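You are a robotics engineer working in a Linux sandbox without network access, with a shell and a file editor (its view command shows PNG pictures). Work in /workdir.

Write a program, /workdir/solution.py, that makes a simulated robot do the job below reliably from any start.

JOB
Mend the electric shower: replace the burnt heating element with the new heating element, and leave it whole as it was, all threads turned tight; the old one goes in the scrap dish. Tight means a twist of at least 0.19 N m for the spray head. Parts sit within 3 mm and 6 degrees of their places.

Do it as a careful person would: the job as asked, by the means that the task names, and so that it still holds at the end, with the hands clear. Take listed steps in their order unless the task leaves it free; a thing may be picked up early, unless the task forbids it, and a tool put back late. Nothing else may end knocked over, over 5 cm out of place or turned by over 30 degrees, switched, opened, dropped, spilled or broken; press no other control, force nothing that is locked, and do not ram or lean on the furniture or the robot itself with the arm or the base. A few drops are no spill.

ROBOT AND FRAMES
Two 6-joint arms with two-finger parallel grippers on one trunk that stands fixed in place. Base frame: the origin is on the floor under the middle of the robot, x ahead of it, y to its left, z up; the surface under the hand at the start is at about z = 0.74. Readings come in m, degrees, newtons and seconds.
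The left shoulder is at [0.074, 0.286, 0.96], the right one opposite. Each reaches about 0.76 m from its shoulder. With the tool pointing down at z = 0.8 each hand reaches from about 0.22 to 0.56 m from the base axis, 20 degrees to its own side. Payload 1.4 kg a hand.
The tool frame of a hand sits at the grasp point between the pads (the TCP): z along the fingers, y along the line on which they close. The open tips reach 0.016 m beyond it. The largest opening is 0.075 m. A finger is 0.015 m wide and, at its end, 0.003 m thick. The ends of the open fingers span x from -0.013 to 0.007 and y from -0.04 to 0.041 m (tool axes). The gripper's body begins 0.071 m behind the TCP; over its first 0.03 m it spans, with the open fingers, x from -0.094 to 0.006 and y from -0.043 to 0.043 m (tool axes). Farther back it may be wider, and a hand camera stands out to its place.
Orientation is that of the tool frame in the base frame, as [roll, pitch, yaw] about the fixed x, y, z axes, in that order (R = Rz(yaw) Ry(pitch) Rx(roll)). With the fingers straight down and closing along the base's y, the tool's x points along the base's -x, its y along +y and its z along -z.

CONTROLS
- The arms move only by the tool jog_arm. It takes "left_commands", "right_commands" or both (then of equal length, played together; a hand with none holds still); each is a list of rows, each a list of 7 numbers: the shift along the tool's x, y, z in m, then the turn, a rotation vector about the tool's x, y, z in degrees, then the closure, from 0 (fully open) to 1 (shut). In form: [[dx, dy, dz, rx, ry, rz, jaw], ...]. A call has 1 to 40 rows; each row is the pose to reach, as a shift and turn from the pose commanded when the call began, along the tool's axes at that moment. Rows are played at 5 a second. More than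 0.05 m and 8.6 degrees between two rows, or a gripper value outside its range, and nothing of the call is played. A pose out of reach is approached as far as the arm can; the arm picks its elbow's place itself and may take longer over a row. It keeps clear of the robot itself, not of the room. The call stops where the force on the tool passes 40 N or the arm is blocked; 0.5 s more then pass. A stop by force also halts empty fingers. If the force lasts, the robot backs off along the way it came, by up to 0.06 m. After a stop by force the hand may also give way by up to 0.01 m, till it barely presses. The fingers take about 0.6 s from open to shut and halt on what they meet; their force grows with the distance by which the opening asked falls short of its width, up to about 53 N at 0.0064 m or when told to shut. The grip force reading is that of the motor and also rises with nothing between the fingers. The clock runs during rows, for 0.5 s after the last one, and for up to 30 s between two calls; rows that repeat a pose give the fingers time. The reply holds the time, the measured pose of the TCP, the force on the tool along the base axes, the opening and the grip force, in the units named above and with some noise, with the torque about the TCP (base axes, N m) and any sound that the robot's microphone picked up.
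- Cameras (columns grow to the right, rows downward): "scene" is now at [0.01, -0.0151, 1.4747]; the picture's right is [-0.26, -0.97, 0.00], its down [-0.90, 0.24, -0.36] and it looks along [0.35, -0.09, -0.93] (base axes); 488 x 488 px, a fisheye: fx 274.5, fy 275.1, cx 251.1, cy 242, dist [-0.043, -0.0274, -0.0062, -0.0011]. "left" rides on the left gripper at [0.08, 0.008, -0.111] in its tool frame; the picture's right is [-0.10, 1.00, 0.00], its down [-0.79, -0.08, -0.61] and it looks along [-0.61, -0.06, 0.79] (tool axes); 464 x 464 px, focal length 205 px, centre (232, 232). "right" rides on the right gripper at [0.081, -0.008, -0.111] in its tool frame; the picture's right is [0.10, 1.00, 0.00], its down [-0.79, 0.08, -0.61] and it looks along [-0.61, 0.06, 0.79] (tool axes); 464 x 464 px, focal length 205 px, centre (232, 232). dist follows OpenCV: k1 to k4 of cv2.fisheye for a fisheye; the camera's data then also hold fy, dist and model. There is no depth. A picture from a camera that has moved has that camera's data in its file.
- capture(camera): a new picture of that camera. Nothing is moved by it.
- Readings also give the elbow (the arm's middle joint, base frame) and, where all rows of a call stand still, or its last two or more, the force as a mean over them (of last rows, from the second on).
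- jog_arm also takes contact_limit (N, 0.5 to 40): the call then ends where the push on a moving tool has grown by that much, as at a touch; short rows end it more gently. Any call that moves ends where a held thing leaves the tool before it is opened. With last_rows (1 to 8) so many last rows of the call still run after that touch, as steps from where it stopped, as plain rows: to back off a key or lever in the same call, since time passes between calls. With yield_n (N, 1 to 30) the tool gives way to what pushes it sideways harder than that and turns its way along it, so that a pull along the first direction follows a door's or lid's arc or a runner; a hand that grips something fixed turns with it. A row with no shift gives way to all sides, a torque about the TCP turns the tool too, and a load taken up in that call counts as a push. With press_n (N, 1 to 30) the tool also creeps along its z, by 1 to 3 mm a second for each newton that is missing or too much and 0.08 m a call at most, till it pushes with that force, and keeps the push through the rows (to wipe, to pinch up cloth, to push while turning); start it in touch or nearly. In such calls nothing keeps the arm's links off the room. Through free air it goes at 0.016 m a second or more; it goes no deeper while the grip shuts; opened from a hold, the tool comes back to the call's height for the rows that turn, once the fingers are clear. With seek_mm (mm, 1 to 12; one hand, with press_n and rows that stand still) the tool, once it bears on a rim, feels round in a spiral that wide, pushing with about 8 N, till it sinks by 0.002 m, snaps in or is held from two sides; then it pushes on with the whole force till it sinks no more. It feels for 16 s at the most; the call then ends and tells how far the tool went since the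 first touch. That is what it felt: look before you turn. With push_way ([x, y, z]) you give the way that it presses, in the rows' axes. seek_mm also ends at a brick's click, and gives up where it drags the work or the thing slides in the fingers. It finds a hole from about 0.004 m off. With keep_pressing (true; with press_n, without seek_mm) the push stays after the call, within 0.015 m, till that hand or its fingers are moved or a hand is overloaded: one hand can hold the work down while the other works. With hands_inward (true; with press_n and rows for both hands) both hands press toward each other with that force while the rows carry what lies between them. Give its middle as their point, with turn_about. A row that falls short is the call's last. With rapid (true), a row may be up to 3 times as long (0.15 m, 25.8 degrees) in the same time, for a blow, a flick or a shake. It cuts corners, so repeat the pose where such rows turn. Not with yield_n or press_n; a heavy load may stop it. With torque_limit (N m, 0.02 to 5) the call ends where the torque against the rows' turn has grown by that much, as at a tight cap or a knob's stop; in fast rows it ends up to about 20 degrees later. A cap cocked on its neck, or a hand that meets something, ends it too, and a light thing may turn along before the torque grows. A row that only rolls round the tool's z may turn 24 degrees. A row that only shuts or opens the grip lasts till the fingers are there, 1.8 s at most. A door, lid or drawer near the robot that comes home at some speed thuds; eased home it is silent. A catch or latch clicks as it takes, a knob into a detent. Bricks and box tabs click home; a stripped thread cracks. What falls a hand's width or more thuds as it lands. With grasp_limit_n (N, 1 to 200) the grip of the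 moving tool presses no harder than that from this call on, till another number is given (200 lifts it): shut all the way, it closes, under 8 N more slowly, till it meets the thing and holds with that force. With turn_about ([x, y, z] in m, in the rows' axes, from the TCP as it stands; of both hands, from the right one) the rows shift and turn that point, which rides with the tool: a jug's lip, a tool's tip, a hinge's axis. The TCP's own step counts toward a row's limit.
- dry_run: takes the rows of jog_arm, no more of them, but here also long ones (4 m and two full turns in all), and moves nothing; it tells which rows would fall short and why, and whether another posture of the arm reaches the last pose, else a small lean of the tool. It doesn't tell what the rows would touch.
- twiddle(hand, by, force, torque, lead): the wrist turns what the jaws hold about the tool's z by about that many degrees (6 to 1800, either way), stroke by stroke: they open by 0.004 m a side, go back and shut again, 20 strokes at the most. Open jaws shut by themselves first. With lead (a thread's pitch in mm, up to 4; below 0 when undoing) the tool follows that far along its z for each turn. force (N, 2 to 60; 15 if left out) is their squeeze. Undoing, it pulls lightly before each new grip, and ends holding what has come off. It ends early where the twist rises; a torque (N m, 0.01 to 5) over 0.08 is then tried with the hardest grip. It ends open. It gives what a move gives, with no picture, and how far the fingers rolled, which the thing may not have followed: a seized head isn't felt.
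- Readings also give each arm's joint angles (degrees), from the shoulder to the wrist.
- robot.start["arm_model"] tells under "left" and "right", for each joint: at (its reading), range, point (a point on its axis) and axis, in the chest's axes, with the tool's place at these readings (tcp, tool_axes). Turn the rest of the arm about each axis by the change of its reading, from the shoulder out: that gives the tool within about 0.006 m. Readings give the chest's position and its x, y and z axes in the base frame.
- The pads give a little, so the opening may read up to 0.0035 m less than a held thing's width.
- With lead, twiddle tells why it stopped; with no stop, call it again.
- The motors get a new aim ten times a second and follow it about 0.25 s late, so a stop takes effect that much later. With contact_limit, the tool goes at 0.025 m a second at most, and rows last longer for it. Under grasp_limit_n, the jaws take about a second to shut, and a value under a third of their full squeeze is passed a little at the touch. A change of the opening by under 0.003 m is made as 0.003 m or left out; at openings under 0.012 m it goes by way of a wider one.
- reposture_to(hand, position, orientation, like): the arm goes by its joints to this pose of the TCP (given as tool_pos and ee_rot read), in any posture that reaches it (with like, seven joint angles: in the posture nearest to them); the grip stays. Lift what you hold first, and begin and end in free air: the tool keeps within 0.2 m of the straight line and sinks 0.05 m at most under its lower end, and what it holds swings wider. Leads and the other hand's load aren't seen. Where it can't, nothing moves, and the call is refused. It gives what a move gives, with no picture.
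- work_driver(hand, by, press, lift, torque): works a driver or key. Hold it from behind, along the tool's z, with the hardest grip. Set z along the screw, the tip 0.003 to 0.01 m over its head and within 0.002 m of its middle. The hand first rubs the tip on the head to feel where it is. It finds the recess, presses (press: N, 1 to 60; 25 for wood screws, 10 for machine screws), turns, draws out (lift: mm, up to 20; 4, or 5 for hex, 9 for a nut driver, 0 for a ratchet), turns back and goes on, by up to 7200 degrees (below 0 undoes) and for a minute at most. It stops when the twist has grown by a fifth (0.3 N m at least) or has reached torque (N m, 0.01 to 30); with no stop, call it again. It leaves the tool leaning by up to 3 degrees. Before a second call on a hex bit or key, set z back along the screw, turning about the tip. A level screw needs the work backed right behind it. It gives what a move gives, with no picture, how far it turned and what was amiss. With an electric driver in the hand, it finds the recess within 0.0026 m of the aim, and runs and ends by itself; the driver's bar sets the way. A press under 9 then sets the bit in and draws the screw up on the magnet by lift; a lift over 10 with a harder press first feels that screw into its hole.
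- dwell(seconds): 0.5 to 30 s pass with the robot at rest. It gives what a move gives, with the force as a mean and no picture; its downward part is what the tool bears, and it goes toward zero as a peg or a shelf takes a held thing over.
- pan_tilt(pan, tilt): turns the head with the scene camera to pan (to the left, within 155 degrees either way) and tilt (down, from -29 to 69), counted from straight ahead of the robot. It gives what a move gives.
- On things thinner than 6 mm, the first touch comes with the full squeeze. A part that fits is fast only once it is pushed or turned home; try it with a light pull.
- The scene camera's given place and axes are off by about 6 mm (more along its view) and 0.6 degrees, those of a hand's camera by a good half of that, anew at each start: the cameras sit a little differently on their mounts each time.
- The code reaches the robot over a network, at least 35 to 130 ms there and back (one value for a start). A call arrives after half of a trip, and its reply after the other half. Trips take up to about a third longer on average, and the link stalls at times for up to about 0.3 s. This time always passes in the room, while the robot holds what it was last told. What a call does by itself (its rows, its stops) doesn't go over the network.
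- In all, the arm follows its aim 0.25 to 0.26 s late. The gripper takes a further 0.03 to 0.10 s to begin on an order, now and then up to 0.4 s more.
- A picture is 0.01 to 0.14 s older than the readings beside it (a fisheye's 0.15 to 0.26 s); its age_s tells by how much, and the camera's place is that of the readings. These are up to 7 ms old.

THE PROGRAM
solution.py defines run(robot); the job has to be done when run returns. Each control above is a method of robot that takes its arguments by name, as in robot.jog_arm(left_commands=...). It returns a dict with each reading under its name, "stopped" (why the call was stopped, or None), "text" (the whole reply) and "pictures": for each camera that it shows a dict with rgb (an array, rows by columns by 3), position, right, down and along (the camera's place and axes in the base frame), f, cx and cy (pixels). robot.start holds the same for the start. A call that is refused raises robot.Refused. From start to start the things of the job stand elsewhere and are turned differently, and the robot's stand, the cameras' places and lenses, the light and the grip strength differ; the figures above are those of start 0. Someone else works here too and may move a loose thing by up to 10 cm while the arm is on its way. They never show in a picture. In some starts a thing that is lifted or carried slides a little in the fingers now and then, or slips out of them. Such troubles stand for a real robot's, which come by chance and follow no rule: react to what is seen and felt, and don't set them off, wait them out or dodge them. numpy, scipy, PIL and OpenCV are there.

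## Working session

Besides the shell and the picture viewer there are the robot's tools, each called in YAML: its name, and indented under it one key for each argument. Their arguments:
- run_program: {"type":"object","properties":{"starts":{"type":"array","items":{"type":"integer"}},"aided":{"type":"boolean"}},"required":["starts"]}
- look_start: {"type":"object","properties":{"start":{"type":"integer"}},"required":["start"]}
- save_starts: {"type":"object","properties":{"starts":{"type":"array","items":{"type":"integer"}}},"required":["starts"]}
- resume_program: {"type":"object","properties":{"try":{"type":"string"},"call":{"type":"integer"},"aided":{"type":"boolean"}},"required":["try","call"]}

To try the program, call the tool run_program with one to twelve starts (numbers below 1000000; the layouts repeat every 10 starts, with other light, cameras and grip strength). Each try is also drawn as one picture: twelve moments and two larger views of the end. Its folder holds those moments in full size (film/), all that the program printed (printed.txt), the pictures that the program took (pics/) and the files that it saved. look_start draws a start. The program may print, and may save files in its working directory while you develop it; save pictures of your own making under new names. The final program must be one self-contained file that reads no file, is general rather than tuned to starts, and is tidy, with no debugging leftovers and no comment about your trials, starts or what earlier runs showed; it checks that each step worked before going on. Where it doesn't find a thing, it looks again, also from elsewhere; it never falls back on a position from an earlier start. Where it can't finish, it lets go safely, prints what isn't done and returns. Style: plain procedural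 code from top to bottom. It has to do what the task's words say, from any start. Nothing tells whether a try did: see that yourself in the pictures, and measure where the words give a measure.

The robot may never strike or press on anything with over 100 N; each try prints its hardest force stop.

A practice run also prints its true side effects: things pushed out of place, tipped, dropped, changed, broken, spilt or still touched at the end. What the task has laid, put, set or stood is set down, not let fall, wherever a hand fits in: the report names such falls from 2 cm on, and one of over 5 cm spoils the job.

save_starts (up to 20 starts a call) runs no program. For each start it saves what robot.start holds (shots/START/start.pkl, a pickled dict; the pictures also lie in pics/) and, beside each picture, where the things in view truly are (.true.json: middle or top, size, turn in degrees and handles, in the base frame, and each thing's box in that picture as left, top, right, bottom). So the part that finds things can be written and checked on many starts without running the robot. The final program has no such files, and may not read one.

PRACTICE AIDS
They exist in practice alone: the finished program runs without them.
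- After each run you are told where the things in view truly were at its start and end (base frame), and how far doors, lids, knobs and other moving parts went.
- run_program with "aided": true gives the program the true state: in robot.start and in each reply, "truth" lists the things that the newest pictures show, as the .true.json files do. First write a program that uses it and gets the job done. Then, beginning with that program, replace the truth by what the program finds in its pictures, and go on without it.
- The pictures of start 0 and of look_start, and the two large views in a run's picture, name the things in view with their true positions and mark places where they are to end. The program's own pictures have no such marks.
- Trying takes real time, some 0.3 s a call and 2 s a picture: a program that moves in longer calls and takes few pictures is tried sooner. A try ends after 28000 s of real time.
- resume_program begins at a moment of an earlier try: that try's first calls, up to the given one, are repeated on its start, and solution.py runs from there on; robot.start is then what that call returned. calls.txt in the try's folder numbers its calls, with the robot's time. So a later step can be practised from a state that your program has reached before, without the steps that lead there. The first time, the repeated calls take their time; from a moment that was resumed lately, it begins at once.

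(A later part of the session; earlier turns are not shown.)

```bash
cd /workdir && wc -l src/*.py && cat src/a_base.py && ls runs | head -50
```

```text
  321 src/a_base.py
  330 src/b_vision.py
  273 src/c_find.py
  316 src/d_handle.py
   79 src/dbg.py
  493 src/e_job.py
 1812 total
"""Mend the electric shower: open it, change the heating element and close it again.

Things are found by fitting their outlines, drawn as solids of revolution, to the pictures.
Poses are 4 x 4 matrices in the base frame. Drawings are in mm, everything else is in m.
A step that does not work out raises RuntimeError and is then tried again.
"""
from functools import partial

import cv2
import numpy as np
from scipy.optimize import least_squares
from scipy.spatial.transform import Rotation

TABLE_Z = 0.74
UP = np.array([0.0, 0.0, 1.0])
JOB = {}   # the robot and what is known of the things on the table
ARMS = {}  # state of each arm


# ---------------------------------------------------------------- poses

def pose(place=(0, 0, 0), axes=np.eye(3)):
    T = np.eye(4)
    T[:3, :3], T[:3, 3] = axes, place
    return T


def turn(order, angles):
    return pose(axes=Rotation.from_euler(order, angles, degrees=True).as_matrix())


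def inverse(T):
    return np.linalg.inv(T)


def apply(T, points):
    return np.asarray(points) @ T[:3, :3].T + T[:3, 3]


def raised(T, height):
    return pose(UP * height) @ T


def gap(A, B):
    """Shift and rotation vector that lead from pose A to pose B."""
    return np.r_[B[:3, 3] - A[:3, 3], cv2.Rodrigues(B[:3, :3] @ A[:3, :3].T)[0].ravel()]


def nudged(T, change):
    return pose(T[:3, 3] + change[:3], cv2.Rodrigues(np.array(change[3:], float))[0] @ T[:3, :3])


def length(vector):
    return float(np.linalg.norm(vector))


def unit(vectors):
    return vectors / (np.linalg.norm(vectors, axis=-1, keepdims=True) + 1e-12)


def bearing(vector):
    return float(np.degrees(np.arctan2(vector[1], vector[0])))


def wrapped(angle, period=360):
    return (angle + period / 2) % period - period / 2


def upright(place, yaw=0.0):
    return pose(place) @ turn('z', yaw)


def heading_of(T):
    """Direction toward which a tool leans, or would lean."""
    return bearing(T[:3, 1]) - 90


def tilt(T):
    return float(np.degrees(np.arccos(np.clip(T[2, 2], -1, 1))))


def require(condition, trouble):
    if not condition:
        raise RuntimeError(trouble)


# ---------------------------------------------------------------- arms

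JOINTS = [0, 1, 3, 4, 5, 6]
STIFFNESS = np.array([80, 80, 80, 10, 10, 10.0])  # N m per radian
PAD = np.array([-0.0025, 0.0, 0.010])             # middle of the finger pads in the tool frame
OPEN = 0.075
ROWS = 30                                         # in one call
OTHER = {'left': 'right', 'right': 'left'}
REST = {'left': (0.25, 0.34, 0.97), 'right': (0.25, -0.38, 0.97)}
MOUNT = {'left': pose((0.080, 0.008, -0.111)) @ turn('xyz', (-37.76, 0, 95.59)),
         'right': pose((0.081, -0.008, -0.111)) @ turn('xyz', (-37.76, 0, 84.41))}


def pointing(place, yaw, lean=0.0):
    """Tool pose with the pads at a place and the fingers down, leaning toward the yaw."""
    return pose(place) @ turn('yz', (180 - lean, yaw)) @ pose(-PAD)


def set_up(robot):
    start = robot.start
    chest = pose(start['chest position'], np.array(start['chest axes']).T)
    JOB.clear()
    JOB.update(robot=robot, heard='')
    for hand in OTHER:
        model = start['arm_model'][hand]
        axis, point, at, limits = (np.array(model[key], float)[JOINTS] for key in ('axis', 'point', 'at', 'range'))
        axes = Rotation.from_matrix(np.array(model['tool_axes']).T).as_matrix()
        ARMS[hand] = dict(axis=unit(axis @ chest[:3, :3].T), point=apply(chest, point), at=np.radians(at),
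                          limits=np.radians(limits), tool=chest @ pose(model['tcp'], axes),
                          offset=np.zeros(6), mount=MOUNT[hand], jaw=0.0, part=None, held=None, stopped=False)
    take_readings(start)
    for hand in OTHER:
        aim_where_it_is(hand)


def forward(hand, angles):
    """Tool pose and Jacobian for these joint angles."""
    arm, T, axes, points = ARMS[hand], np.eye(4), [], []
    for axis, point, angle in zip(arm['axis'], arm['point'], angles - arm['at']):
        axes.append(T[:3, :3] @ axis)
        points.append(apply(T, point))
        R = cv2.Rodrigues(axis * angle)[0]
        T = T @ pose(point - R @ point, R)
    T = T @ arm['tool']
    return T, np.hstack([np.cross(axes, T[:3, 3] - np.array(points)), axes]).T


def solve(hand, goal, angles, margin=-10):
    """Joint angles for a tool pose, a margin away from the stops, and whether they reach it."""
    arm = ARMS[hand]
    low, high = (arm['limits'] + arm['offset'][:, None] + np.radians([margin, -margin])).T
    low[2] = max(low[2], np.radians(2 + 2 * margin))
    weight = np.array([1, 1, 1, 0.2, 0.2, 0.2])
    for _ in range(40):
        T, J = forward(hand, angles)
        miss, J = gap(T, goal) * weight, J * weight[:, None]
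        if length(miss) < 2e-5:
            break
        change = np.linalg.solve(J.T @ J + 1e-5 * np.eye(6), J.T @ miss)
        angles = np.clip(angles + change / max(1, length(change) / 0.4), low, high)
    return angles, length(miss) < 5e-4


def posture(hand, goal, margin):
    start = np.radians([facing(hand, goal[:3, 3]), 10, 100, 50, 90, 0]) + ARMS[hand]['offset']
    return solve(hand, goal, start, margin)


def reachable(hand, *goals, margin=6):
    return all(posture(hand, goal, margin)[1] for goal in goals)


def feasible(hand, *goals, margin=6):
    """Whether the arm reaches these poses and also keeps clear of the robot itself there."""
    if not reachable(hand, *goals, margin=margin):
        return False
    poses = [forward(hand, posture(hand, goal, margin)[0] - ARMS[hand]['offset'])[0] for goal in goals]
    verdict = JOB['robot'].dry_run(**rows(hand, [between(hand, ARMS[hand]['sent'], poses[0], 0.5)] + poses))['text']
    return 'short' not in verdict or 'short: row 1 (' in verdict


def facing(hand, place):
    """Direction in which the arm stretches to get to a place."""
    return bearing(place[:2] - ARMS[hand]['point'][0][:2])


def take_readings(reply):
    for hand, arm in ARMS.items():
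        read = pose(reply[hand + '_tool_pos']) @ turn('xyz', reply[hand + '_ee_rot'])
        arm['angles'] = solve(hand, read, np.radians(reply[hand + '_joint angles'])[JOINTS])[0]
        arm['width'] = reply[hand + '_width']
    JOB['reply'] = reply
    JOB['heard'] += ' '.join(line for line in reply['text'].splitlines() if line.startswith('heard'))


def tool(hand):
    """Where the tool truly is: the joint readings corrected by their measured offsets."""
    return forward(hand, ARMS[hand]['angles'] + ARMS[hand]['offset'])[0]


def aim_where_it_is(hand):
    arm = ARMS[hand]
    arm.update(sent=forward(hand, arm['angles'])[0], aim=tool(hand), push=np.zeros(3))


def between(hand, A, B, share):
    """A pose on the way from A to B, on which the wrist rolls through its middle and not against its stops."""
    first, last = (facing(hand, T[:3, 3]) + wrapped(heading_of(T) - facing(hand, T[:3, 3])) for T in (A, B))
    roll = np.r_[np.zeros(5), np.radians(last - first)]
    return nudged(nudged(A, share * gap(A, nudged(B, -roll))), share * roll)


def in_steps(hand, poses, step, swing, least=0.0):
    """Stations from the first pose through the others, at most a step and a swing apart."""
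    stations = []
    for A, B in zip(poses, poses[1:]):
        change = 2 * gap(A, between(hand, A, B, 0.5))
        count = int(least + max(length(change[:3]) / step, np.degrees(length(change[3:])) / swing)) + 1
        stations += [between(hand, A, B, (k + 1) / count) for k in range(count)]
    return stations


def path(hand, *goals, push=(0, 0, 0), step=0.03, swing=6.0):
    """Motor poses from the present aim through the goals, while the soft joints build up a push."""
    arm = ARMS[hand]
    stations = in_steps(hand, (arm['aim'],) + goals, step, swing, length(push - arm['push']) / 3 / len(goals))
    angles, poses = arm['angles'] + arm['offset'], [arm['sent']]
    for station, force in zip(stations, np.linspace(arm['push'], push, len(stations) + 1)[1:]):
        angles, reached = solve(hand, station, angles, 2)
        poses.append(forward(hand, angles - arm['offset'] + force @ forward(hand, angles)[1][:3] / STIFFNESS)[0])
    require(reached, f'a place is out of reach of the {hand} hand')
    arm.update(aim=goals[-1], push=np.array(push, float))
    return in_steps(hand, poses, 0.048, 8.2)


def rows(hand, poses):
    changes = [gap(np.eye(4), inverse(ARMS[hand]['sent']) @ T) for T in poses]
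    return {hand + '_commands': [np.r_[x[:3], np.degrees(x[3:]), ARMS[hand]['jaw']].tolist() for x in changes]}


def attempt(paths, **options):
    """Run the paths of one or both hands; returns why they were stopped, if they were."""
    count = max(len(poses) for poses in paths.values())
    for first in range(0, count, ROWS):
        pieces = {hand: (poses + poses[-1:] * count)[first:min(first + ROWS, count)] for hand, poses in paths.items()}
        commands = {key: value for hand in paths for key, value in rows(hand, pieces[hand]).items()}
        take_readings(JOB['robot'].jog_arm(**commands, **options))
        stopped = JOB['reply']['stopped'] or ('out of reach' if 'out of reach' in JOB['reply']['text'] else None)
        for hand in paths:
            ARMS[hand]['sent'] = pieces[hand][-1]
            if stopped:
                aim_where_it_is(hand)
                ARMS[hand]['stopped'] = True
        if stopped:
            return stopped
    return None


def play(paths):
    stopped = attempt(paths)
    require(not stopped, f'a move was stopped: {stopped}')


def move(hand, *goals, **how):
    play({hand: path(hand, *goals, **how)})


def jaws(hand, opening):
    ARMS[hand]['jaw'] = float(np.clip(1 - opening / OPEN, 0, 1))
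    play({hand: [ARMS[hand]['sent']]})


def grip(hand, width, name):
    jaws(hand, 0)
    require(max(0.001, width - 0.006) < ARMS[hand]['width'] < width + 0.003, f'the fingers missed the {name}')
    ARMS[hand]['gripped'] = ARMS[hand]['width']


def still_grips(hand):
    arm = ARMS[hand]
    return arm['width'] > 0.001 and abs(arm['width'] - arm['gripped']) < 0.006


def within_reach(hand, T, margin=3):
    """The pose itself or, where the arm does not get there, the nearest one toward its shoulder."""
    back = apply(turn('z', facing(hand, T[:3, 3])), (-0.01, 0, 0))
    return next((pose(back * k) @ T for k in range(25) if reachable(hand, pose(back * k) @ T, margin=margin)), T)


def travel(hand, goal, height):
    """Go to a pose by way of a safe height."""
    stations = [within_reach(hand, raised(T, height - T[2, 3]))
                for T in (ARMS[hand]['aim'], goal) if T[2, 3] < height - 0.002]
    move(hand, *stations, goal, step=0.035)


def lift(hand, height):
    """Raise the hand, and move it ahead as well where the arm would meet the robot's body."""
    goals = [within_reach(hand, pose((ahead, 0, height)) @ ARMS[hand]['aim']) for ahead in (0, 0.03, 0.06, 0.09)]
    move(hand, next((goal for goal in goals if feasible(hand, goal, margin=3)), goals[0]), step=0.015)


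def relax(*hands):
    """Take all push and twist out of the arms by aiming them where they are."""
    for hand in hands:
        ARMS[hand].update(aim=within_reach(hand, raised(tool(hand), 0.002)), push=np.zeros(3))
    attempt({hand: path(hand, ARMS[hand]['aim']) for hand in hands})


def renew_aim(hand):
    """After a stop the commanded pose is known only roughly: command it anew as a whole."""
    if not ARMS[hand]['stopped']:
        return
    sent, ARMS[hand]['stopped'] = ARMS[hand]['sent'], False
    angles = Rotation.from_matrix(sent[:3, :3]).as_euler('xyz', degrees=True)
    take_readings(JOB['robot'].reposture_to(hand=hand, position=sent[:3, 3].tolist(), orientation=angles.tolist(),
                                            like=list(JOB['reply'][hand + '_joint angles'])))


def settle(hand, goal, tolerance=0.001, way=UP):
    """Come to a pose along a way, aiming off until friction leaves the tool on that line."""
    aim = goal
    for _ in range(5):
        move(hand, pose(way * 0.008) @ aim, aim, step=0.02)
        miss = gap(tool(hand), goal)
        if length(np.cross(miss[:3], way)) < tolerance:
            return nudged(aim, 0.5 * miss) @ inverse(goal)
        aim = nudged(aim, 0.8 * miss)
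    return aim @ inverse(goal)


def rest(*hands):
    for hand in hands:
        if length(ARMS[hand]['aim'][:3, 3] - REST[hand]) > 0.03:
            travel(hand, pointing(REST[hand], 0), 0.9)
002_start1
003_start0
004_start5
005_start5
006_start5
007_start5
008_start5
009_start5
010_start5
011_start5
012_start5
013_start5
014_start5
015_start0
015_start1
015_start13
015_start6
016_start0
016_start13
016_start6
017_start13
017_start6
018_start0
018_start6
019_start6
020_start6
021_start0
021_start1
021_start6
022_start0
022_start1
022_start6
023_start0
024_start1
025_start0
026_start1
027_start1
028_start1
029_start1
030_start1
031_start1
032_start0
032_start1
032_start2
032_start3
032_start4
032_start5
032_start6
032_start7
032_start8
```

```bash
cd /workdir && cat src/b_vision.py
```

```text
# ---------------------------------------------------------------- drawings of the things

# Colours are logarithms against the table: brightness, red over blue, green over the two.
MIX = np.array([[1 / 3, 1 / 3, 1 / 3], [1, 0, -1], [-0.5, 1, -0.5]], np.float32)
WOOD, WHITE, WALL, SHADE = (0, 0, 0), (0.44, -0.25, 0), (0.08, -0.22, 0), (-0.18, -0.22, 0)
GREY, SLATE, BLUE, NAVY = (0, -0.3, 0), (-0.6, -0.3, 0), (-0.08, -1.03, 0), (-0.5, -0.6, 0)
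ORANGE, RUST, COIL = (-0.15, 0.78, -0.12), (-0.7, 1.0, -0.12), (-0.45, 0, 0)
BLACK, BRASS, ROOM = (-1.2, -0.15, 0), (-0.1, 0.9, 0.3), (np.nan, -0.22, 0)  # the room may be light or dark


def lathe(start, *steps, at=np.eye(4), outlined=True):
    """Solid of revolution from a start (radius, height) by steps (radius, height, colour)."""
    profile = np.array([start] + [step[:2] for step in steps], float) / 1000
    profile[:, 1] += 1e-6 * np.arange(len(profile))
    return dict(profile=profile, colours=np.array([step[2] for step in steps], float), at=at, outlined=outlined)


def placed(shape, T):
    return [dict(solid, at=T @ solid['at']) for solid in shape]


def element_shape(top, side, coil):
    return [lathe((0, 7), (12.2, 7, side), (12.2, 14, side), (11.5, 14, side), (11.5, 35.6, coil),
                  (12.2, 35.6, side), (12.2, 49, side), (0, 49, top))]


PIN_PLACES = [pose((x, 0, 0)) for x in (-0.006, 0.006)]
PIPE_HEIGHT, PIPE_WIDTH = 0.0276, 0.026
PIPE = lathe((13, 54), (13, 102.5, WALL), (14.4, 102.5, WALL), (14.4, 114.6, WALL), (8, 114.6, SHADE), (0, 114.6, BLACK),
             at=pose(UP * PIPE_HEIGHT) @ turn('y', 90))
BODY = [lathe((46, 0), (53.6, 13.4, WOOD), (56, 44, WALL), (53.3, 44, WALL), (53.3, 60, WALL), (49.5, 60, WHITE),
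              (49.5, 24.8, SHADE), (19.5, 24.8, SHADE), (19.5, 31.1, SLATE), (17.1, 31.1, WALL), (17.1, 24.8, SLATE),
              (0, 24.8, SLATE)),
        PIPE, lathe((10.5, 25), (10.5, 32.8, BRASS), (0, 32.8, BRASS), outlined=False)]
BODY += [lathe((2.3, 33), (0, 33, BLACK), at=at) for at in PIN_PLACES]

# seat: height of the part's foot in the shower; entry: how much higher it rests when it misses the seat;
# grip: height on the part where the pads hold it; width: its width there; lean: that of the fingers on it;
# lies: slant and height of its middle for each way in which it may lie on the table.
HEAD = dict(name='spray head', radius=0.058, height=0.072, colour=WHITE,
            seat=0.046, entry=0.014, grip=0.0625, width=0.058, lean=0,
            lies=[(35, 0.062), (60, 0.068), (90, 0.058), (136, 0.046), (180, 0.036)],
            shape=[lathe((0, 50), (24, 50, SLATE), (52, 42, SHADE), (54, 0, SHADE), (58, 0, WALL), (58.1, 17, WALL),
                         (54.9, 46.8, WALL), (29.1, 52.8, WHITE), (29.1, 70, SHADE), (0, 72, WHITE))])
BAFFLE = dict(name='baffle plate', radius=0.040, height=0.025, colour=GREY,
              seat=0.075, entry=0.005, grip=0.020, width=0.022, lean=10, lies=[],
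              shape=[lathe((0, 6), (40, 6, SLATE), (40, 9, GREY), (10.9, 9.4, GREY), (10.9, 25, SLATE), (0, 25, GREY))])
CHAMBER = dict(name='heating chamber', radius=0.025, height=0.056, colour=BLUE,
               seat=0.025, entry=0.0043, grip=0.042, width=0.049, lean=10, lies=[(90, 0.025)],
               shape=[lathe((0, 0), (24, 0, NAVY), (24, 53, NAVY), (25, 53, NAVY), (25, 56, NAVY), (0, 56, BLUE))])
BURNT = dict(name='burnt element', radius=0.0122, height=0.049, colour=BLACK,
             seat=0.026, entry=0.0055, grip=0.0425, width=0.0245, lean=10, lies=[(90, 0.0122)],
             shape=element_shape(BLACK, BLACK, BLACK))
NEW = dict(BURNT, name='new element', colour=ORANGE, shape=element_shape(ORANGE, RUST, COIL))


def shower_shape():
    """The shower with the parts that are in it now."""
    return BODY + [solid for part in JOB['fitted']
                   for solid in placed(part['shape'], pose(UP * (part['seat'] + JOB['loose'] * (part is HEAD))))]


def finger_lines(side, width):
    """Outer edge, tip and inner edge of one finger as the hand's camera sees them, in the tool frame."""
    outer = [(5.7, 3.3, 13), (5.8, 6.9, -9), (5.8, 14.4, -28), (5.9, 22, -46)]
    lines = outer, [(3.7, 0.8, 18.3), (3.7, 1.6, 18.3)], [(-34.2, 0, -25), (-10.6, 0, 10)]
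    return [(np.array(line) / 1000 + (0, width / 2, 0)) * (1, side, 1) for line in lines]


# ---------------------------------------------------------------- pictures

SIZE = 464
PIXELS = np.stack(np.meshgrid(np.arange(SIZE), np.arange(SIZE)), axis=-1).astype(float)


def project(cam, points):
    X = (points - cam['at'][:3, 3]) @ cam['at'][:3, :3]
    return X[..., :2] / np.maximum(X[..., 2:], 1e-3) * cam['f'] + cam['centre']


def rays(cam, pixels):
    ahead = np.ones(pixels.shape[:-1] + (1,))
    return unit(np.concatenate([(pixels - cam['centre']) / cam['f'], ahead], axis=-1) @ cam['at'][:3, :3].T)


def at_height(cam, pixels, z):
    eye, ways = cam['at'][:3, 3], rays(cam, pixels)
    return eye + ways * (z - eye[2]) / np.minimum(ways[..., 2:], -1e-3)


def sample(image, pixels):
    flat = pixels.reshape(-1, 2).astype(np.float32)
    grid = np.vstack([flat, np.zeros((-len(flat) % 1024, 2), np.float32)]).reshape(-1, 1024, 2)
    values = cv2.remap(image, grid, None, cv2.INTER_LINEAR, borderMode=cv2.BORDER_REPLICATE)
    return values.reshape((-1,) + image.shape[2:])[:len(flat)].reshape(pixels.shape[:-1] + image.shape[2:])


def camera(name, at=None):
    picture = JOB['robot'].capture(camera=name)['pictures'][name]
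    if at is None:
        axes = np.array([picture['right'], picture['down'], picture['along']]).T
        at = pose(picture['position'], Rotation.from_matrix(axes).as_matrix())
    return dict(at=at, any_light=False, f=picture['f'], centre=np.array([picture['cx'], picture['cy']]) - 0.5, data=picture,
                image=cv2.GaussianBlur(picture['rgb'].astype(np.float32), (0, 0), 0.6) + 12,
                hidden=np.zeros((SIZE, SIZE), np.uint8))


def look(hand):
    """Picture of a hand's camera, with the fingers of both hands marked as hiding things."""
    cam = camera(hand, tool(hand) @ ARMS[hand]['mount'])
    for owner, arm in ARMS.items():
        cam['any_light'] |= arm['part'] is HEAD and tilt(tool(owner) @ arm['held']) > 20
        for side in (1, -1) if owner == hand or arm['part'] is None else ():
            y = arm['width'] / 2
            root = np.array([(x, y + out, -0.07) for x in (0.006, -0.045) for out in (0, 0.025)]) * (1, side, 1)
            outer, tip, inner = finger_lines(side, arm['width'])
            for corners in ((outer[:2], tip, inner), (outer[1:], inner[:1], root)):
                points = apply(tool(owner), np.vstack(corners))
                if apply(inverse(cam['at']), points)[:, 2].min() > 0.01:
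                    cv2.fillConvexPoly(cam['hidden'], cv2.convexHull(project(cam, points).round().astype(np.int32)), 1)
    cam['hidden'][int(project(cam, apply(tool(hand), (-0.094, 0, -0.071)))[1]):] = 1
    cam['hidden'] = cv2.dilate(cam['hidden'], np.ones((3, 3)))
    return cam


def overview():
    """Scene picture redrawn as if its camera looked straight down."""
    fisheye = camera('scene')
    data, (cx, cy) = fisheye['data'], fisheye['centre']
    cam = dict(fisheye, at=pose(fisheye['at'][:3, 3]) @ turn('xz', (180, -90)), f=320.0, centre=np.array([232.0, 420.0]))
    ways = rays(cam, PIXELS) @ fisheye['at'][:3, :3]
    lens = np.array([[data['f'], 0, cx], [0, data['fy'], cy], [0, 0, 1]])
    distortion = np.array(data['dist'], float)
    pixels = cv2.fisheye.projectPoints(ways.reshape(-1, 1, 3), np.zeros(3), np.zeros(3), lens, distortion)[0]
    cam['image'] = sample(fisheye['image'], pixels.reshape(SIZE, SIZE, 2))
    return with_colours(cam)


def with_colours(cam):
    ground, colours = at_height(cam, PIXELS, TABLE_Z), np.log(cam['image']) @ MIX.T
    table = (np.abs(ground[..., 0] - 0.45) < 0.28) & (np.abs(ground[..., 1] + 0.04) < 0.56) & (cam['hidden'] == 0)
    return dict(cam, table=table, colours=colours - np.median(colours[table], axis=0))


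# ---------------------------------------------------------------- fitting outlines

def cast(shape, eye, ways):
    """Distance and colour of what each ray from the eye meets first."""
    depth = np.full(len(ways), np.inf)
    colour = np.where(ways[:, 2:] < (TABLE_Z - eye[2]) / np.hypot(0.55, TABLE_Z - eye[2]), WOOD, ROOM)
    for solid in shape:
        start, v = apply(inverse(solid['at']), eye), ways @ solid['at'][:3, :3]
        (r0, z0), (r1, z1) = solid['profile'][:-1].T[:, :, None], solid['profile'][1:].T[:, :, None]
        slope, ahead = (r1 - r0) / (z1 - z0), -(v @ start)
        o = start + ahead[:, None] * v
        radius, growth = r0 + slope * (o[:, 2] - z0), slope * v[:, 2]
        a = v[:, 0] ** 2 + v[:, 1] ** 2 - growth ** 2
        b = o[:, 0] * v[:, 0] + o[:, 1] * v[:, 1] - radius * growth
        c = o[:, 0] ** 2 + o[:, 1] ** 2 - radius ** 2
        with np.errstate(invalid='ignore', divide='ignore'):
            for sign in (-1, 1):
                t = (-b + sign * np.sqrt(b * b - a * c)) / a
                z = o[:, 2] + t * v[:, 2]
                t = np.where(((z - z0) * (z - z1) <= 0) & (t + ahead > 0), t + ahead, np.inf)
                nearer = t.min(axis=0) < depth
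                depth[nearer], colour[nearer] = t.min(axis=0)[nearer], solid['colours'][t.argmin(axis=0)[nearer]]
    return depth, colour


def contour(solid, eye, spacing=0.003):
    """Points and directions along a solid's rims and along its sides as seen from the eye."""
    e, profile, points, ways = apply(inverse(solid['at']), eye), solid['profile'], [], []
    for r, z in profile[profile[:, 0] > 0]:
        a = np.linspace(0, 2 * np.pi, int(2 * np.pi * np.sqrt(r * 0.05) / spacing) + 1, endpoint=False)
        points.append(np.c_[r * np.cos(a), r * np.sin(a), z + 0 * a])
        ways.append(np.c_[-np.sin(a), np.cos(a), 0 * a])
    for (r0, z0), (r1, z1) in zip(profile, profile[1:]):
        cosine = (r0 + (r1 - r0) / (z1 - z0) * (e[2] - z0)) / (np.hypot(e[0], e[1]) + 1e-9)
        if abs(z1 - z0) > 0.001 and abs(cosine) < 0.99:
            count = int(np.hypot(r1 - r0, z1 - z0) / (0.5 * spacing)) + 1
            for a in np.arctan2(e[1], e[0]) + np.arccos(cosine) * np.array([1, -1]):
                foot, top = (np.array([r * np.cos(a), r * np.sin(a), z]) for r, z in ((r0, z0), (r1, z1)))
                points.append(np.linspace(foot, top, 2 * count + 1)[1::2])
                ways.append(np.tile(top - foot, (count, 1)))
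    return apply(solid['at'], np.vstack(points)), np.vstack(ways) @ solid['at'][:3, :3].T


def across(cam, points, ways):
    pixels = project(cam, points)
    return pixels, unit(project(cam, points + 1e-4 * unit(ways)) - pixels)[:, ::-1] * (-1, 1)


def outline(cam, shape, behind=(), all_of_it=False):
    """Visible outline of a shape: points, pixels, normals and the colour step to expect across it."""
    eye, scene = cam['at'][:3, 3], list(shape) + list(behind)
    points, ways = (np.vstack(x) for x in zip(*(contour(solid, eye) for solid in shape if solid['outlined'])))
    pixels, normals = across(cam, points, ways)
    beside = [rays(cam, pixels + side * normals) for side in (-0.7, 0.7)]
    depth, colour = (np.split(x, 3) for x in cast(scene, eye, np.vstack(beside + [unit(points - eye)])))
    steps = np.nan_to_num(colour[1] - colour[0])
    if cam['any_light']:
        steps[(np.abs(np.minimum(depth[1], 9) - np.minimum(depth[0], 9)) > 0.01) & (steps[:, 0] == 0), 0] = 0.3
    seen = (np.linalg.norm(steps, axis=1) > 0.1) & ((pixels > 3) & (pixels < SIZE - 4)).all(axis=1)
    seen &= depth[2] > np.linalg.norm(points - eye, axis=1) - 0.002
    if not all_of_it:
        seen &= sample(cam['hidden'], pixels) == 0
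    return points[seen], pixels[seen], normals[seen], unit(steps)[seen]


def agreement(cam, match):
    """Where the light may come from any side, an edge counts whichever of its sides is the brighter."""
    return np.abs(match) if cam['any_light'] else match


def find_edges(cam, edges, reach, faint):
    """How far from each outline pixel the picture has the expected step, how surely, and how that moves with the point."""
    points, pixels, normals, steps = edges
    s = np.arange(-np.ceil(2.2 * reach) - 1.5, np.ceil(2.2 * reach) + 1.6, 0.5)
    line, along = pixels[:, None] + s[:, None] * normals[:, None], (normals[:, ::-1] * (1, -1))[:, None]
    values = sample(cam['image'], np.stack([line - along, line, line + along])).mean(axis=0)
    change = (values[:, 2:] - values[:, :-2]) / values.mean(axis=1, keepdims=True) @ MIX.T
    match = agreement(cam, (change * steps[:, None]).sum(axis=2))
    a, b, c = match[:, :-2], match[:, 1:-1], match[:, 2:]
    offsets = s[2:-2] + np.clip(0.25 * (a - c) / np.minimum(a - 2 * b + c, -1e-9), -0.5, 0.5)
    peaks = (b > a) & (b >= c) & (b > 0)
    weights = peaks * b ** 2 / (b ** 2 + faint ** 2) * np.exp(-0.5 * (offsets / reach) ** 2)
    best = np.arange(len(pixels)), weights.argmax(axis=1)
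    X = apply(inverse(cam['at']), points)
    slopes = np.c_[normals, -(normals * X[:, :2]).sum(axis=1) / X[:, 2]] * cam['f'] / X[:, 2:]
    return offsets[best], weights[best], slopes @ cam['at'][:3, :3].T


def align(views, guess, spread, reaches=(4, 3, 3, 2, 2, 1.5, 1, 1), faint=0.04):
    """Pose at which the edges that views(pose) expects lie on those of the pictures, and the share of them found.

    spread tells how far the guess may be off: along x, y, z in mm, then about x, y, z in degrees.
    """
    T, prior = guess, 1 / np.r_[np.array(spread[:3]) / 1000, np.radians(spread[3:])] ** 2
    for reach in reaches:
        pairs = views(T)
        points = np.vstack([edges[0] for _, edges in pairs])
        if len(points) < 15:
            return T, 0.0
        offsets, weights, slopes = (np.concatenate(x) for x in zip(*(find_edges(*pair, reach, faint) for pair in pairs)))
        J, change = np.c_[slopes, np.cross(points - T[:3, 3], slopes)], np.zeros(6)
        for _ in range(4):
            w = weights / (reach ** 2 + ((offsets - J @ change) / 0.6) ** 2)
            change = np.linalg.solve(J.T * w @ J + np.diag(prior), J.T @ (w * offsets) + prior * gap(T, guess))
        T = nudged(T, change)
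    return T, float(weights.mean())


def fit(cam, shape, guess, spread, behind=(), **how):
    return align(lambda T: [(cam, outline(cam, placed(shape, T), behind))], guess, spread, **how)


def best_of(*fits):
    return max(fits, key=lambda result: result[1])


def search(cam, shape, guesses, spread, behind=(), window=20, scales=(1.0,)):
    """Slide the outline over the picture around each guess and fit it at the best places."""
    if 'gradient' not in cam:
        small = cv2.pyrDown(np.log(cam['image']) @ MIX.T)
        gradient = np.dstack([cv2.Sobel(small, cv2.CV_32F, 1, 0), cv2.Sobel(small, cv2.CV_32F, 0, 1)]) / 8
        gradient /= np.sqrt((gradient ** 2).sum(axis=2, keepdims=True) + 0.05 ** 2)
        cam['gradient'] = np.pad(gradient * (1 - cam['hidden'][::2, ::2, None]), ((60, 60), (60, 60), (0, 0)))
    eye, found = cam['at'][:3, 3], []
    for guess in guesses:
        for scale in scales:
            place = eye + (guess[:3, 3] - eye) * scale
            _, pixels, normals, steps = outline(cam, placed(shape, pose(place, guess[:3, :3])), behind, all_of_it=True)
            votes = np.zeros((2 * window + 1,) * 2, np.float32)
            edges = np.c_[steps * normals[:, :1], steps * normals[:, 1:]].astype(np.float32)
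            for (u, v), edge in zip(np.round(pixels / 2).astype(int) + 60, edges):
                votes += agreement(cam, cam['gradient'][v - window:v + window + 1, u - window:u + window + 1] @ edge)
            peaks = np.argwhere(votes == cv2.dilate(votes, np.ones((5, 5))))
            for v, u in peaks[np.argsort(-votes[tuple(peaks.T)])[:3]]:
                way = rays(cam, project(cam, place) + 2 * (np.array([u, v]) - window))
                weighted = way / np.square(spread[:3])
                moved = eye + way * (weighted @ (place - eye)) / (weighted @ way)
                found.append((votes[v, u] / (len(pixels) + 20), pose(moved, guess[:3, :3])))
    found.sort(key=lambda entry: -entry[0])
    starts = guesses[:1] + [T for _, T in found[:4 + len(guesses) // 3]]
    return best_of(*(fit(cam, shape, T, spread, behind) for T in starts))


# ---------------------------------------------------------------- calibration

def calibrate_camera(hand):
    """Find how the camera sits on its mount from where it sees the hand's own fingers."""
    shots = []
    for opening in (0.025, OPEN):
        jaws(hand, opening)
        shots.append((camera(hand, MOUNT[hand]), ARMS[hand]['width']))

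    def finger_edges(cam, width, T):
        points, ways = [], []
        for side in (1, -1):
            for line, count in zip(finger_lines(side, width), (14, 4, 25)):
                for a, b in zip(line, line[1:]):
                    points.append(np.linspace(a, b, 2 * count + 1)[1::2])
                    ways.append(np.tile((a - b) * side, (count, 1)))
        points = apply(T, np.vstack(points))
        return (points, *across(cam, points, np.vstack(ways)), np.tile([1.0, 0, 0], (len(points), 1)))

    T, share = align(lambda T: [(cam, finger_edges(cam, width, T)) for cam, width in shots], np.eye(4),
                     (3, 3, 3, 0.25, 0.25, 0.25), reaches=(10, 10, 8, 6, 4, 3, 2, 1.5, 1, 1), faint=0.15)
    require(share > 0.4, f'the {hand} camera does not see its fingers clearly')
    ARMS[hand]['mount'] = inverse(T) @ MOUNT[hand]


def calibrate_joints(hand, views, shower, doubt):
    """Joint offsets under which all views (joint angles, shower in the tool frame) show one upright shower."""
    yaw, noise = bearing(shower[:3, 0]), np.r_[[0.0015] * 3, np.radians([0.5, 0.5, 1.0])]

    def standing(x):
        return upright(np.r_[shower[:2, 3] + x[6:8], TABLE_Z], yaw + x[8])

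    def misses(x):
        seen = [gap(standing(x), forward(hand, angles + x[:6])[0] @ relative) / noise for angles, relative in views]
        return np.concatenate(seen + [x[:6] / np.radians(3), x[6:8] / doubt, x[8:] / (500 * doubt)])

    x = least_squares(misses, np.zeros(9), x_scale=[0.05] * 6 + [0.01, 0.01, 3]).x
    arm = ARMS[hand]
    arm['offset'] = x[:6]
    arm['aim'] = forward(hand, solve(hand, arm['sent'], arm['angles'])[0] + arm['offset'])[0]
    return standing(x)
```

```bash
cd /workdir && cat src/c_find.py
```

```text
# ---------------------------------------------------------------- finding things

FOUND = 0.45                             # share of an outline that has to be found in the picture
SURE = 0.60                              # the same for a search to end at once
STILL_THERE = 0.40                       # the same for a thing that is where it was expected
ANYWHERE = (30, 30, 20, 5, 5, 10)        # doubts about a pose, in mm and degrees
ON_TABLE = (20, 20, 5, 1, 1, 10)
SHOWER_DOUBT = (15, 15, 4, 3, 3, 8)
ASKEW = (15, 15, 6, 12, 12, 10)
IN_FINGERS = (3, 3, 2, 3, 3, 0.1)


def red_area(cam):
    colours = cv2.GaussianBlur(cam['colours'], (0, 0), 1.5)
    return cv2.morphologyEx(((colours[..., 2] < -0.17) & (colours[..., 1] > 0.15)).astype(np.uint8),
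                            cv2.MORPH_OPEN, np.ones((11, 11))) > 0


def spots_like(cam, part, z, count=3):
    """Places in the overview that have the part's colour and size, the likeliest first."""
    alike = np.exp(-(((cam['colours'] - part['colour']) / (0.5, 0.1 + 0.5 * abs(part['colour'][1]), 0.2)) ** 2).sum(axis=2))
    alike *= cv2.dilate(red_area(cam).astype(np.uint8), np.ones((9, 9))) == 0
    blur = 0.6 * part['radius'] * cam['f'] / (cam['at'][2, 3] - z)
    score = (cv2.GaussianBlur(alike, (0, 0), blur) - cv2.GaussianBlur(alike, (0, 0), 2.5 * blur)) * cam['table']
    peaks = np.argwhere((score == cv2.dilate(score, np.ones((25, 25)))) & (score > 0.04))
    peaks = peaks[np.argsort(-score[tuple(peaks.T)])[:count]]
    return [at_height(cam, PIXELS[v, u], z) for v, u in peaks]


def survey(*hands):
    """Move hands out of the way and note from above what stands on the table."""
    rest(*hands)
    cam = overview()
    warm = cv2.morphologyEx((cam['colours'][..., 1] > 0.13).astype(np.uint8), cv2.MORPH_OPEN, np.ones((2, 2))) > 0
    JOB['clutter'] = at_height(cam, PIXELS[warm & cam['table']], TABLE_Z + 0.01)[:, :2]
    see_dish(cam)
    return cam


def look_across(hand):
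    """Picture of the whole table from a hand's camera, for what is not to be seen from above."""
    x, y, z = REST[hand]
    travel(hand, within_reach(hand, pointing((x + 0.12, 0.2 * y, z), 0)), z)
    cam = with_colours(look(hand))
    rest(hand)
    return cam


def spot_shower(cam):
    """Pose of the shower in a picture of the table, or None: first its round body, then the way its pipe points."""
    shape, eye = [solid for solid in shower_shape() if solid is not PIPE], cam['at'][:3, 3]
    spots = [(spot, 8) for spot in spots_like(cam, HEAD, TABLE_Z + 0.07) if HEAD in JOB['fitted']]
    spots += [(JOB['shower'][:3, 3], 30)] if 'shower' in JOB else []
    fits = [search(cam, shape, [upright(np.r_[spot[:2], TABLE_Z])], (20, 20, 3, 0.3, 0.3, 0.1), window=window)
            for spot, window in spots]
    T, share = best_of((None, 0), *fits)
    if share < 0.3:
        return None

    def paleness(yaw):
        points = apply(upright(T[:3, 3], yaw), [(x, y, 0.03) for x in (0.07, 0.085, 0.1, 0.11) for y in (-0.01, 0, 0.01)])
        hidden = np.isfinite(cast(placed(shape, T), eye, unit(points - eye))[0])
        return np.where(hidden, 0.08, np.minimum(0.2, -sample(cam['colours'], project(cam, points))[:, 1])).mean()

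    return upright(T[:3, 3], max(range(0, 360, 3), key=paleness))


def seek_shower():
    """Look for the shower from above and, failing that, from either side."""
    T = spot_shower(survey('left', 'right'))
    for hand in ('right', 'left'):
        if T is None:
            T = spot_shower(look_across(hand))
    require(T is not None, 'the shower is not to be seen')
    JOB.update(shower=T, lost=False)


def see_shower(hand, cam=None):
    """Measure the shower's pose anew with a hand's camera; where the fit is poor, search more widely from there."""
    cam, shape = cam or look(hand), shower_shape()
    behind = [solid for owner, arm in ARMS.items() if arm['part'] and arm['part'] not in JOB['fitted']
              for solid in placed(arm['part']['shape'], tool(owner) @ arm['held'])]
    T, share = search(cam, shape, [JOB['shower'] @ turn('z', yaw) for yaw in (0, -6, 6)], SHOWER_DOUBT, behind, window=14)
    if share < SURE:
        guesses = [upright(np.r_[T[:2, 3], JOB['shower'][2, 3]], bearing(T[:3, 0]) + yaw) for yaw in (0, -10, 10)]
        wider = search(cam, shape, guesses, (20, 20, 10, 3, 3, 8), behind, window=24, scales=(0.9, 1.0, 1.1))
        T, share = best_of((T, share), wider)
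    JOB['lost'] = share < (STILL_THERE if length(gap(JOB['shower'], T)[:3]) < 0.015 else FOUND)
    require(not JOB['lost'], f'the {hand} hand does not see the shower where it was')
    JOB['shower'] = T
    return T


def see_held(hand, part, cam=None, behind=()):
    """Check that the part is still between the fingers and measure how it sits there.

    It may have swung about the pads. Poses in which it would be seen end on are left out, as they fit too easily.
    """
    arm, cam = ARMS[hand], cam or look(hand)
    require(still_grips(hand), f'the {part["name"]} has slipped out of the fingers')
    T, share = search(cam, part['shape'], [tool(hand) @ arm['held']], IN_FINGERS, behind, window=6)
    if share < SURE:
        sight = unit(tool(hand)[:3, 3] - cam['at'][:3, 3])
        swung = [tool(hand) @ pose(PAD) @ turn('y', angle) @ pose(-PAD) @ arm['held'] for angle in range(-60, 61, 12)]
        other, more = search(cam, part['shape'], [way for way in swung if abs(way[:3, 2] @ sight) < 0.92],
                             (5, 5, 5, 6, 6, 3), behind, window=10)
        T, share = (other, more) if more > share + 0.12 else (T, share)
    require(share > STILL_THERE, f'the {part["name"]} is not to be seen between the fingers')
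    arm['held'] = inverse(tool(hand)) @ T
    return T


def free_spot(near, radius, suits, avoid=()):
    """The place closest to a wanted one that has room around it and suits the arms."""
    grid = np.array([(x, y) for x in np.arange(-0.3, 0.3, 0.01) for y in np.arange(-0.3, 0.3, 0.01)]) + near[:2]
    grid = grid[(grid[:, 0] > 0.17 + radius) & (grid[:, 0] < 0.62) & (np.abs(grid[:, 1]) < 0.46)]
    room = np.full(len(grid), 1.0)
    for centre, size in [(point, 0) for point in JOB['clutter'][::3]] + list(avoid):
        room = np.minimum(room, np.linalg.norm(grid - centre[:2], axis=1) - size)
    cost = np.linalg.norm(grid - near[:2], axis=1) + 20 * np.maximum(0, radius - room)
    for spot in grid[np.argsort(cost)[:600]]:
        if suits(np.r_[spot, TABLE_Z]):
            return np.r_[spot, TABLE_Z]
    raise RuntimeError('there is no free place within reach')


def looks_like(cam, part, T, behind):
    """Whether the picture has the part's colours, shaded or lit, where the part would show."""
    eye, spread = cam['at'][:3, 3], np.linspace(-0.7, 0.7, 5) * part['radius']
    points = apply(T, [(x, y, z) for x in spread for y in spread for z in np.linspace(0.3, 0.9, 4) * part['height']])
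    depth, shaded = cast(placed(part['shape'], T), eye, unit(points - eye))
    shown = depth < cast(behind, eye, unit(points - eye))[0]
    seen = sample(with_colours(cam)['colours'], project(cam, points))
    alike = np.any([(np.abs(seen - colour) < (0.45, 0.5, 0.2)).all(axis=1) for colour in (shaded, part['colour'])], axis=0)
    return (alike & shown).sum() > 0.4 * shown.sum() and (shown.mean() > 0.7 or part is not HEAD)


def ends_mixed_up(cam, T):
    """Whether the chamber is truly the other way round than in this pose: its open end has a dark middle."""
    eye, ring = apply(inverse(T), cam['at'][:3, 3]), np.array([turn('z', yaw)[:3, 0] for yaw in range(0, 360, 15)])
    end = UP * CHAMBER['height'] * (eye[2] > CHAMBER['height'] / 2)
    middle, rim = (np.median(sample(cam['image'][..., 2], project(cam, apply(T, end + radius * ring))))
                   for radius in (0.008, 0.0222))
    say('   ends', middle, rim, unit(eye - end)[2])
    return unit(eye - end)[2] * (1 if end[2] else -1) > 0.3 and (rim > 1.25 * middle) == (end[2] > 0)


def middle_of(part, T):
    return apply(T, UP * part['height'] / 2)


def on_shower(part, T):
    return length(middle_of(part, T)[:2] - JOB['shower'][:2, 3]) < 0.06 and middle_of(part, T)[2] > TABLE_Z + 0.03


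def can_roll(part):
    return part['radius'] < part['height'] / 2


def see_loose(cam, part, guesses, window=12):
    """Pose of a loose part near one of the guesses and the share of its outline that shows, or None and zero.

    Further searches start from the best result so far.
    """
    def improved(found, others, scales):
        again = search(cam, part['shape'], [found[0]] + others, doubt, behind, window=8, scales=scales)
        return best_of(found, again)

    propped = on_shower(part, guesses[0]) or (part is HEAD and tilt(guesses[-1]) > 5)
    doubt, behind = (ASKEW, placed(shower_shape(), JOB['shower'])) if propped else (ON_TABLE, [])
    cam = dict(cam, any_light=propped and part is HEAD)
    found = search(cam, part['shape'], guesses, doubt, behind, window=window)
    shift = (middle_of(part, found[0]) - middle_of(part, guesses[0])) * (1, 1, 0)
    found = improved(found, [pose(shift) @ T for T in guesses], (1.0, 0.92, 1.08))
    T, share = improved(found, [], (0.94, 1.06))
    near = length(middle_of(part, T) - middle_of(part, guesses[0])) < 0.08
    if near and share > (SURE if part is BURNT else FOUND) and looks_like(cam, part, T, behind):
        return T, share
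    return None, 0


def slanting(part, middle, slant, yaw):
    return pose(middle) @ turn('yz', (slant, yaw)) @ pose(-UP * part['height'] / 2)


def flipped(part):
    return pose(UP * part['height']) @ turn('y', 180)


def ways_to_rest(part, place):
    """Poses in which a part may stand or lie with its middle over a place."""
    place = np.r_[place[:2], TABLE_Z]
    lying = [slanting(part, place + UP * height, slant, yaw)
             for slant, height in part['lies'] for yaw in range(0, 360, 20 if slant < 180 else 360)]
    return [upright(place + UP * (0.007 if part is NEW else 0))] + lying


def ways_to_lean(part):
    """Poses in which a part that has fallen onto the shower may have come to rest there."""
    middle = apply(JOB['shower'], UP * (part['seat'] + part['height'] / 2))
    slides = ((25, 10, 0), (55, 15, 0), (85, 0, 10)) if can_roll(part) else ((18, 12, 0), (35, 28, 3), (50, 30, 12))
    leaning = [slanting(part, apply(upright(middle, yaw), (out / 1000, 0, -down / 1000)), slant, yaw)
               for slant, out, down in slides for yaw in range(0, 360, 30)]
    return [slanting(part, middle + UP * part['entry'], 0, 0)] + leaning


def nearer_hand(place):
    return 'left' if place[1] > 0.03 else 'right'


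def look_down_at(hand, spot, height=0.135):
    """Bring a hand's camera over a place on the table and take a picture."""
    rest(OTHER[hand])
    jaws(hand, OPEN)
    stands = [within_reach(hand, pointing(np.r_[spot[:2], TABLE_Z + height], facing(hand, spot) + swing, lean))
              for swing, lean in ((0, 15), (0, -10), (40, 15), (-40, 15), (75, 15), (-75, 15))]
    travel(hand, next((T for T in stands if feasible(hand, raised(T, 0.03), T, margin=3)), stands[0]), HIGH)
    return look(hand)


def see_near(cam, part, spot):
    """Pose of a part that stands or lies near a place, or None; it is sought where the picture has its colour."""
    alike = [place for place in spots_like(with_colours(cam), part, TABLE_Z + 0.025) if length((place - spot)[:2]) < 0.1]
    by_shower, found = length(spot[:2] - JOB['shower'][:2, 3]) < 0.11, (None, 0)
    for guesses in [ways_to_rest(part, place) for place in alike[:2] + [spot]] + [ways_to_lean(part)] * by_shower:
        if found[1] < SURE or part is HEAD:
            found = best_of(found, see_loose(cam, part, guesses, window=22))
    return found[0]


def look_on_shower(part, hand):
    """Pose of a part that has fallen onto the shower, or None."""
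    cam = look_down_at(hand, JOB['shower'][:3, 3], 0.16)
    if part is not HEAD:
        T, share = search(cam, shower_shape(), [JOB['shower']], SHOWER_DOUBT, window=14)
        JOB['shower'] = T if share > FOUND else JOB['shower']
    return see_loose(cam, part, ways_to_lean(part), window=22)[0]


def locate(part):
    """Pose of a loose part: each place that has its colour from above is looked at from close by."""
    spots = spots_like(survey('left', 'right'), part, TABLE_Z + 0.025, count=8)
    others = [(JOB['shower'], 0.06)] + [(T, 0.03) for T in JOB['places'].values()]
    spots = [spot for spot in spots if spot[0] < 0.68 and all(length(spot[:2] - T[:2, 3]) > size for T, size in others)]
    last = JOB['last seen'].get(part['name'])
    fell_there = last is not None and length(last[:2] - JOB['shower'][:2, 3]) < 0.06
    if last is not None:
        far = [spot for spot in spots if length(spot[:2] - last[:2]) > 0.25]
        near = [spot for spot in spots if length(spot[:2] - last[:2]) <= 0.25]
        spots = near[:2] + [last] * (not fell_there) + far[:2] + near[2:]
    looks = [lambda spot=spot: see_near(look_down_at(nearer_hand(spot), spot), part, spot) for spot in spots[:5]]
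    looks.insert(0 if fell_there else len(looks), partial(look_on_shower, part, 'right'))
    for look_there in looks + [partial(look_on_shower, part, 'left')]:
        T = look_there()
        if T is not None:
            return T
    raise RuntimeError(f'the {part["name"]} is not to be found')


def see_dish(cam):
    """Note the middle of the dish, where both its foot and its rim look red; tells whether all of it was seen."""
    grid = np.stack(np.meshgrid(np.arange(0.15, 0.75, 0.003), np.arange(-0.5, 0.55, 0.003), [TABLE_Z]), axis=-1)[:, :, 0]
    red = np.pad(red_area(cam)[1:-1, 1:-1], 1).astype(np.uint8)
    inside = sample(red, project(cam, grid + UP * 0.003)) & sample(red, project(cam, grid + UP * 0.022))
    count, labels, sizes, _ = cv2.connectedComponentsWithStats(inside)
    if count < 2 or sizes[1:, cv2.CC_STAT_AREA].max() < 400:
        return False
    middle, sides, _ = cv2.minAreaRect(grid[labels == 1 + sizes[1:, cv2.CC_STAT_AREA].argmax()][:, :2].astype(np.float32))
    JOB['dish'] = np.r_[middle, TABLE_Z + 0.004]
    say('   dish', JOB['dish'] * 1000, np.array(sides) * 1000)
    return min(sides) > 0.075 and max(sides) > 0.105
```

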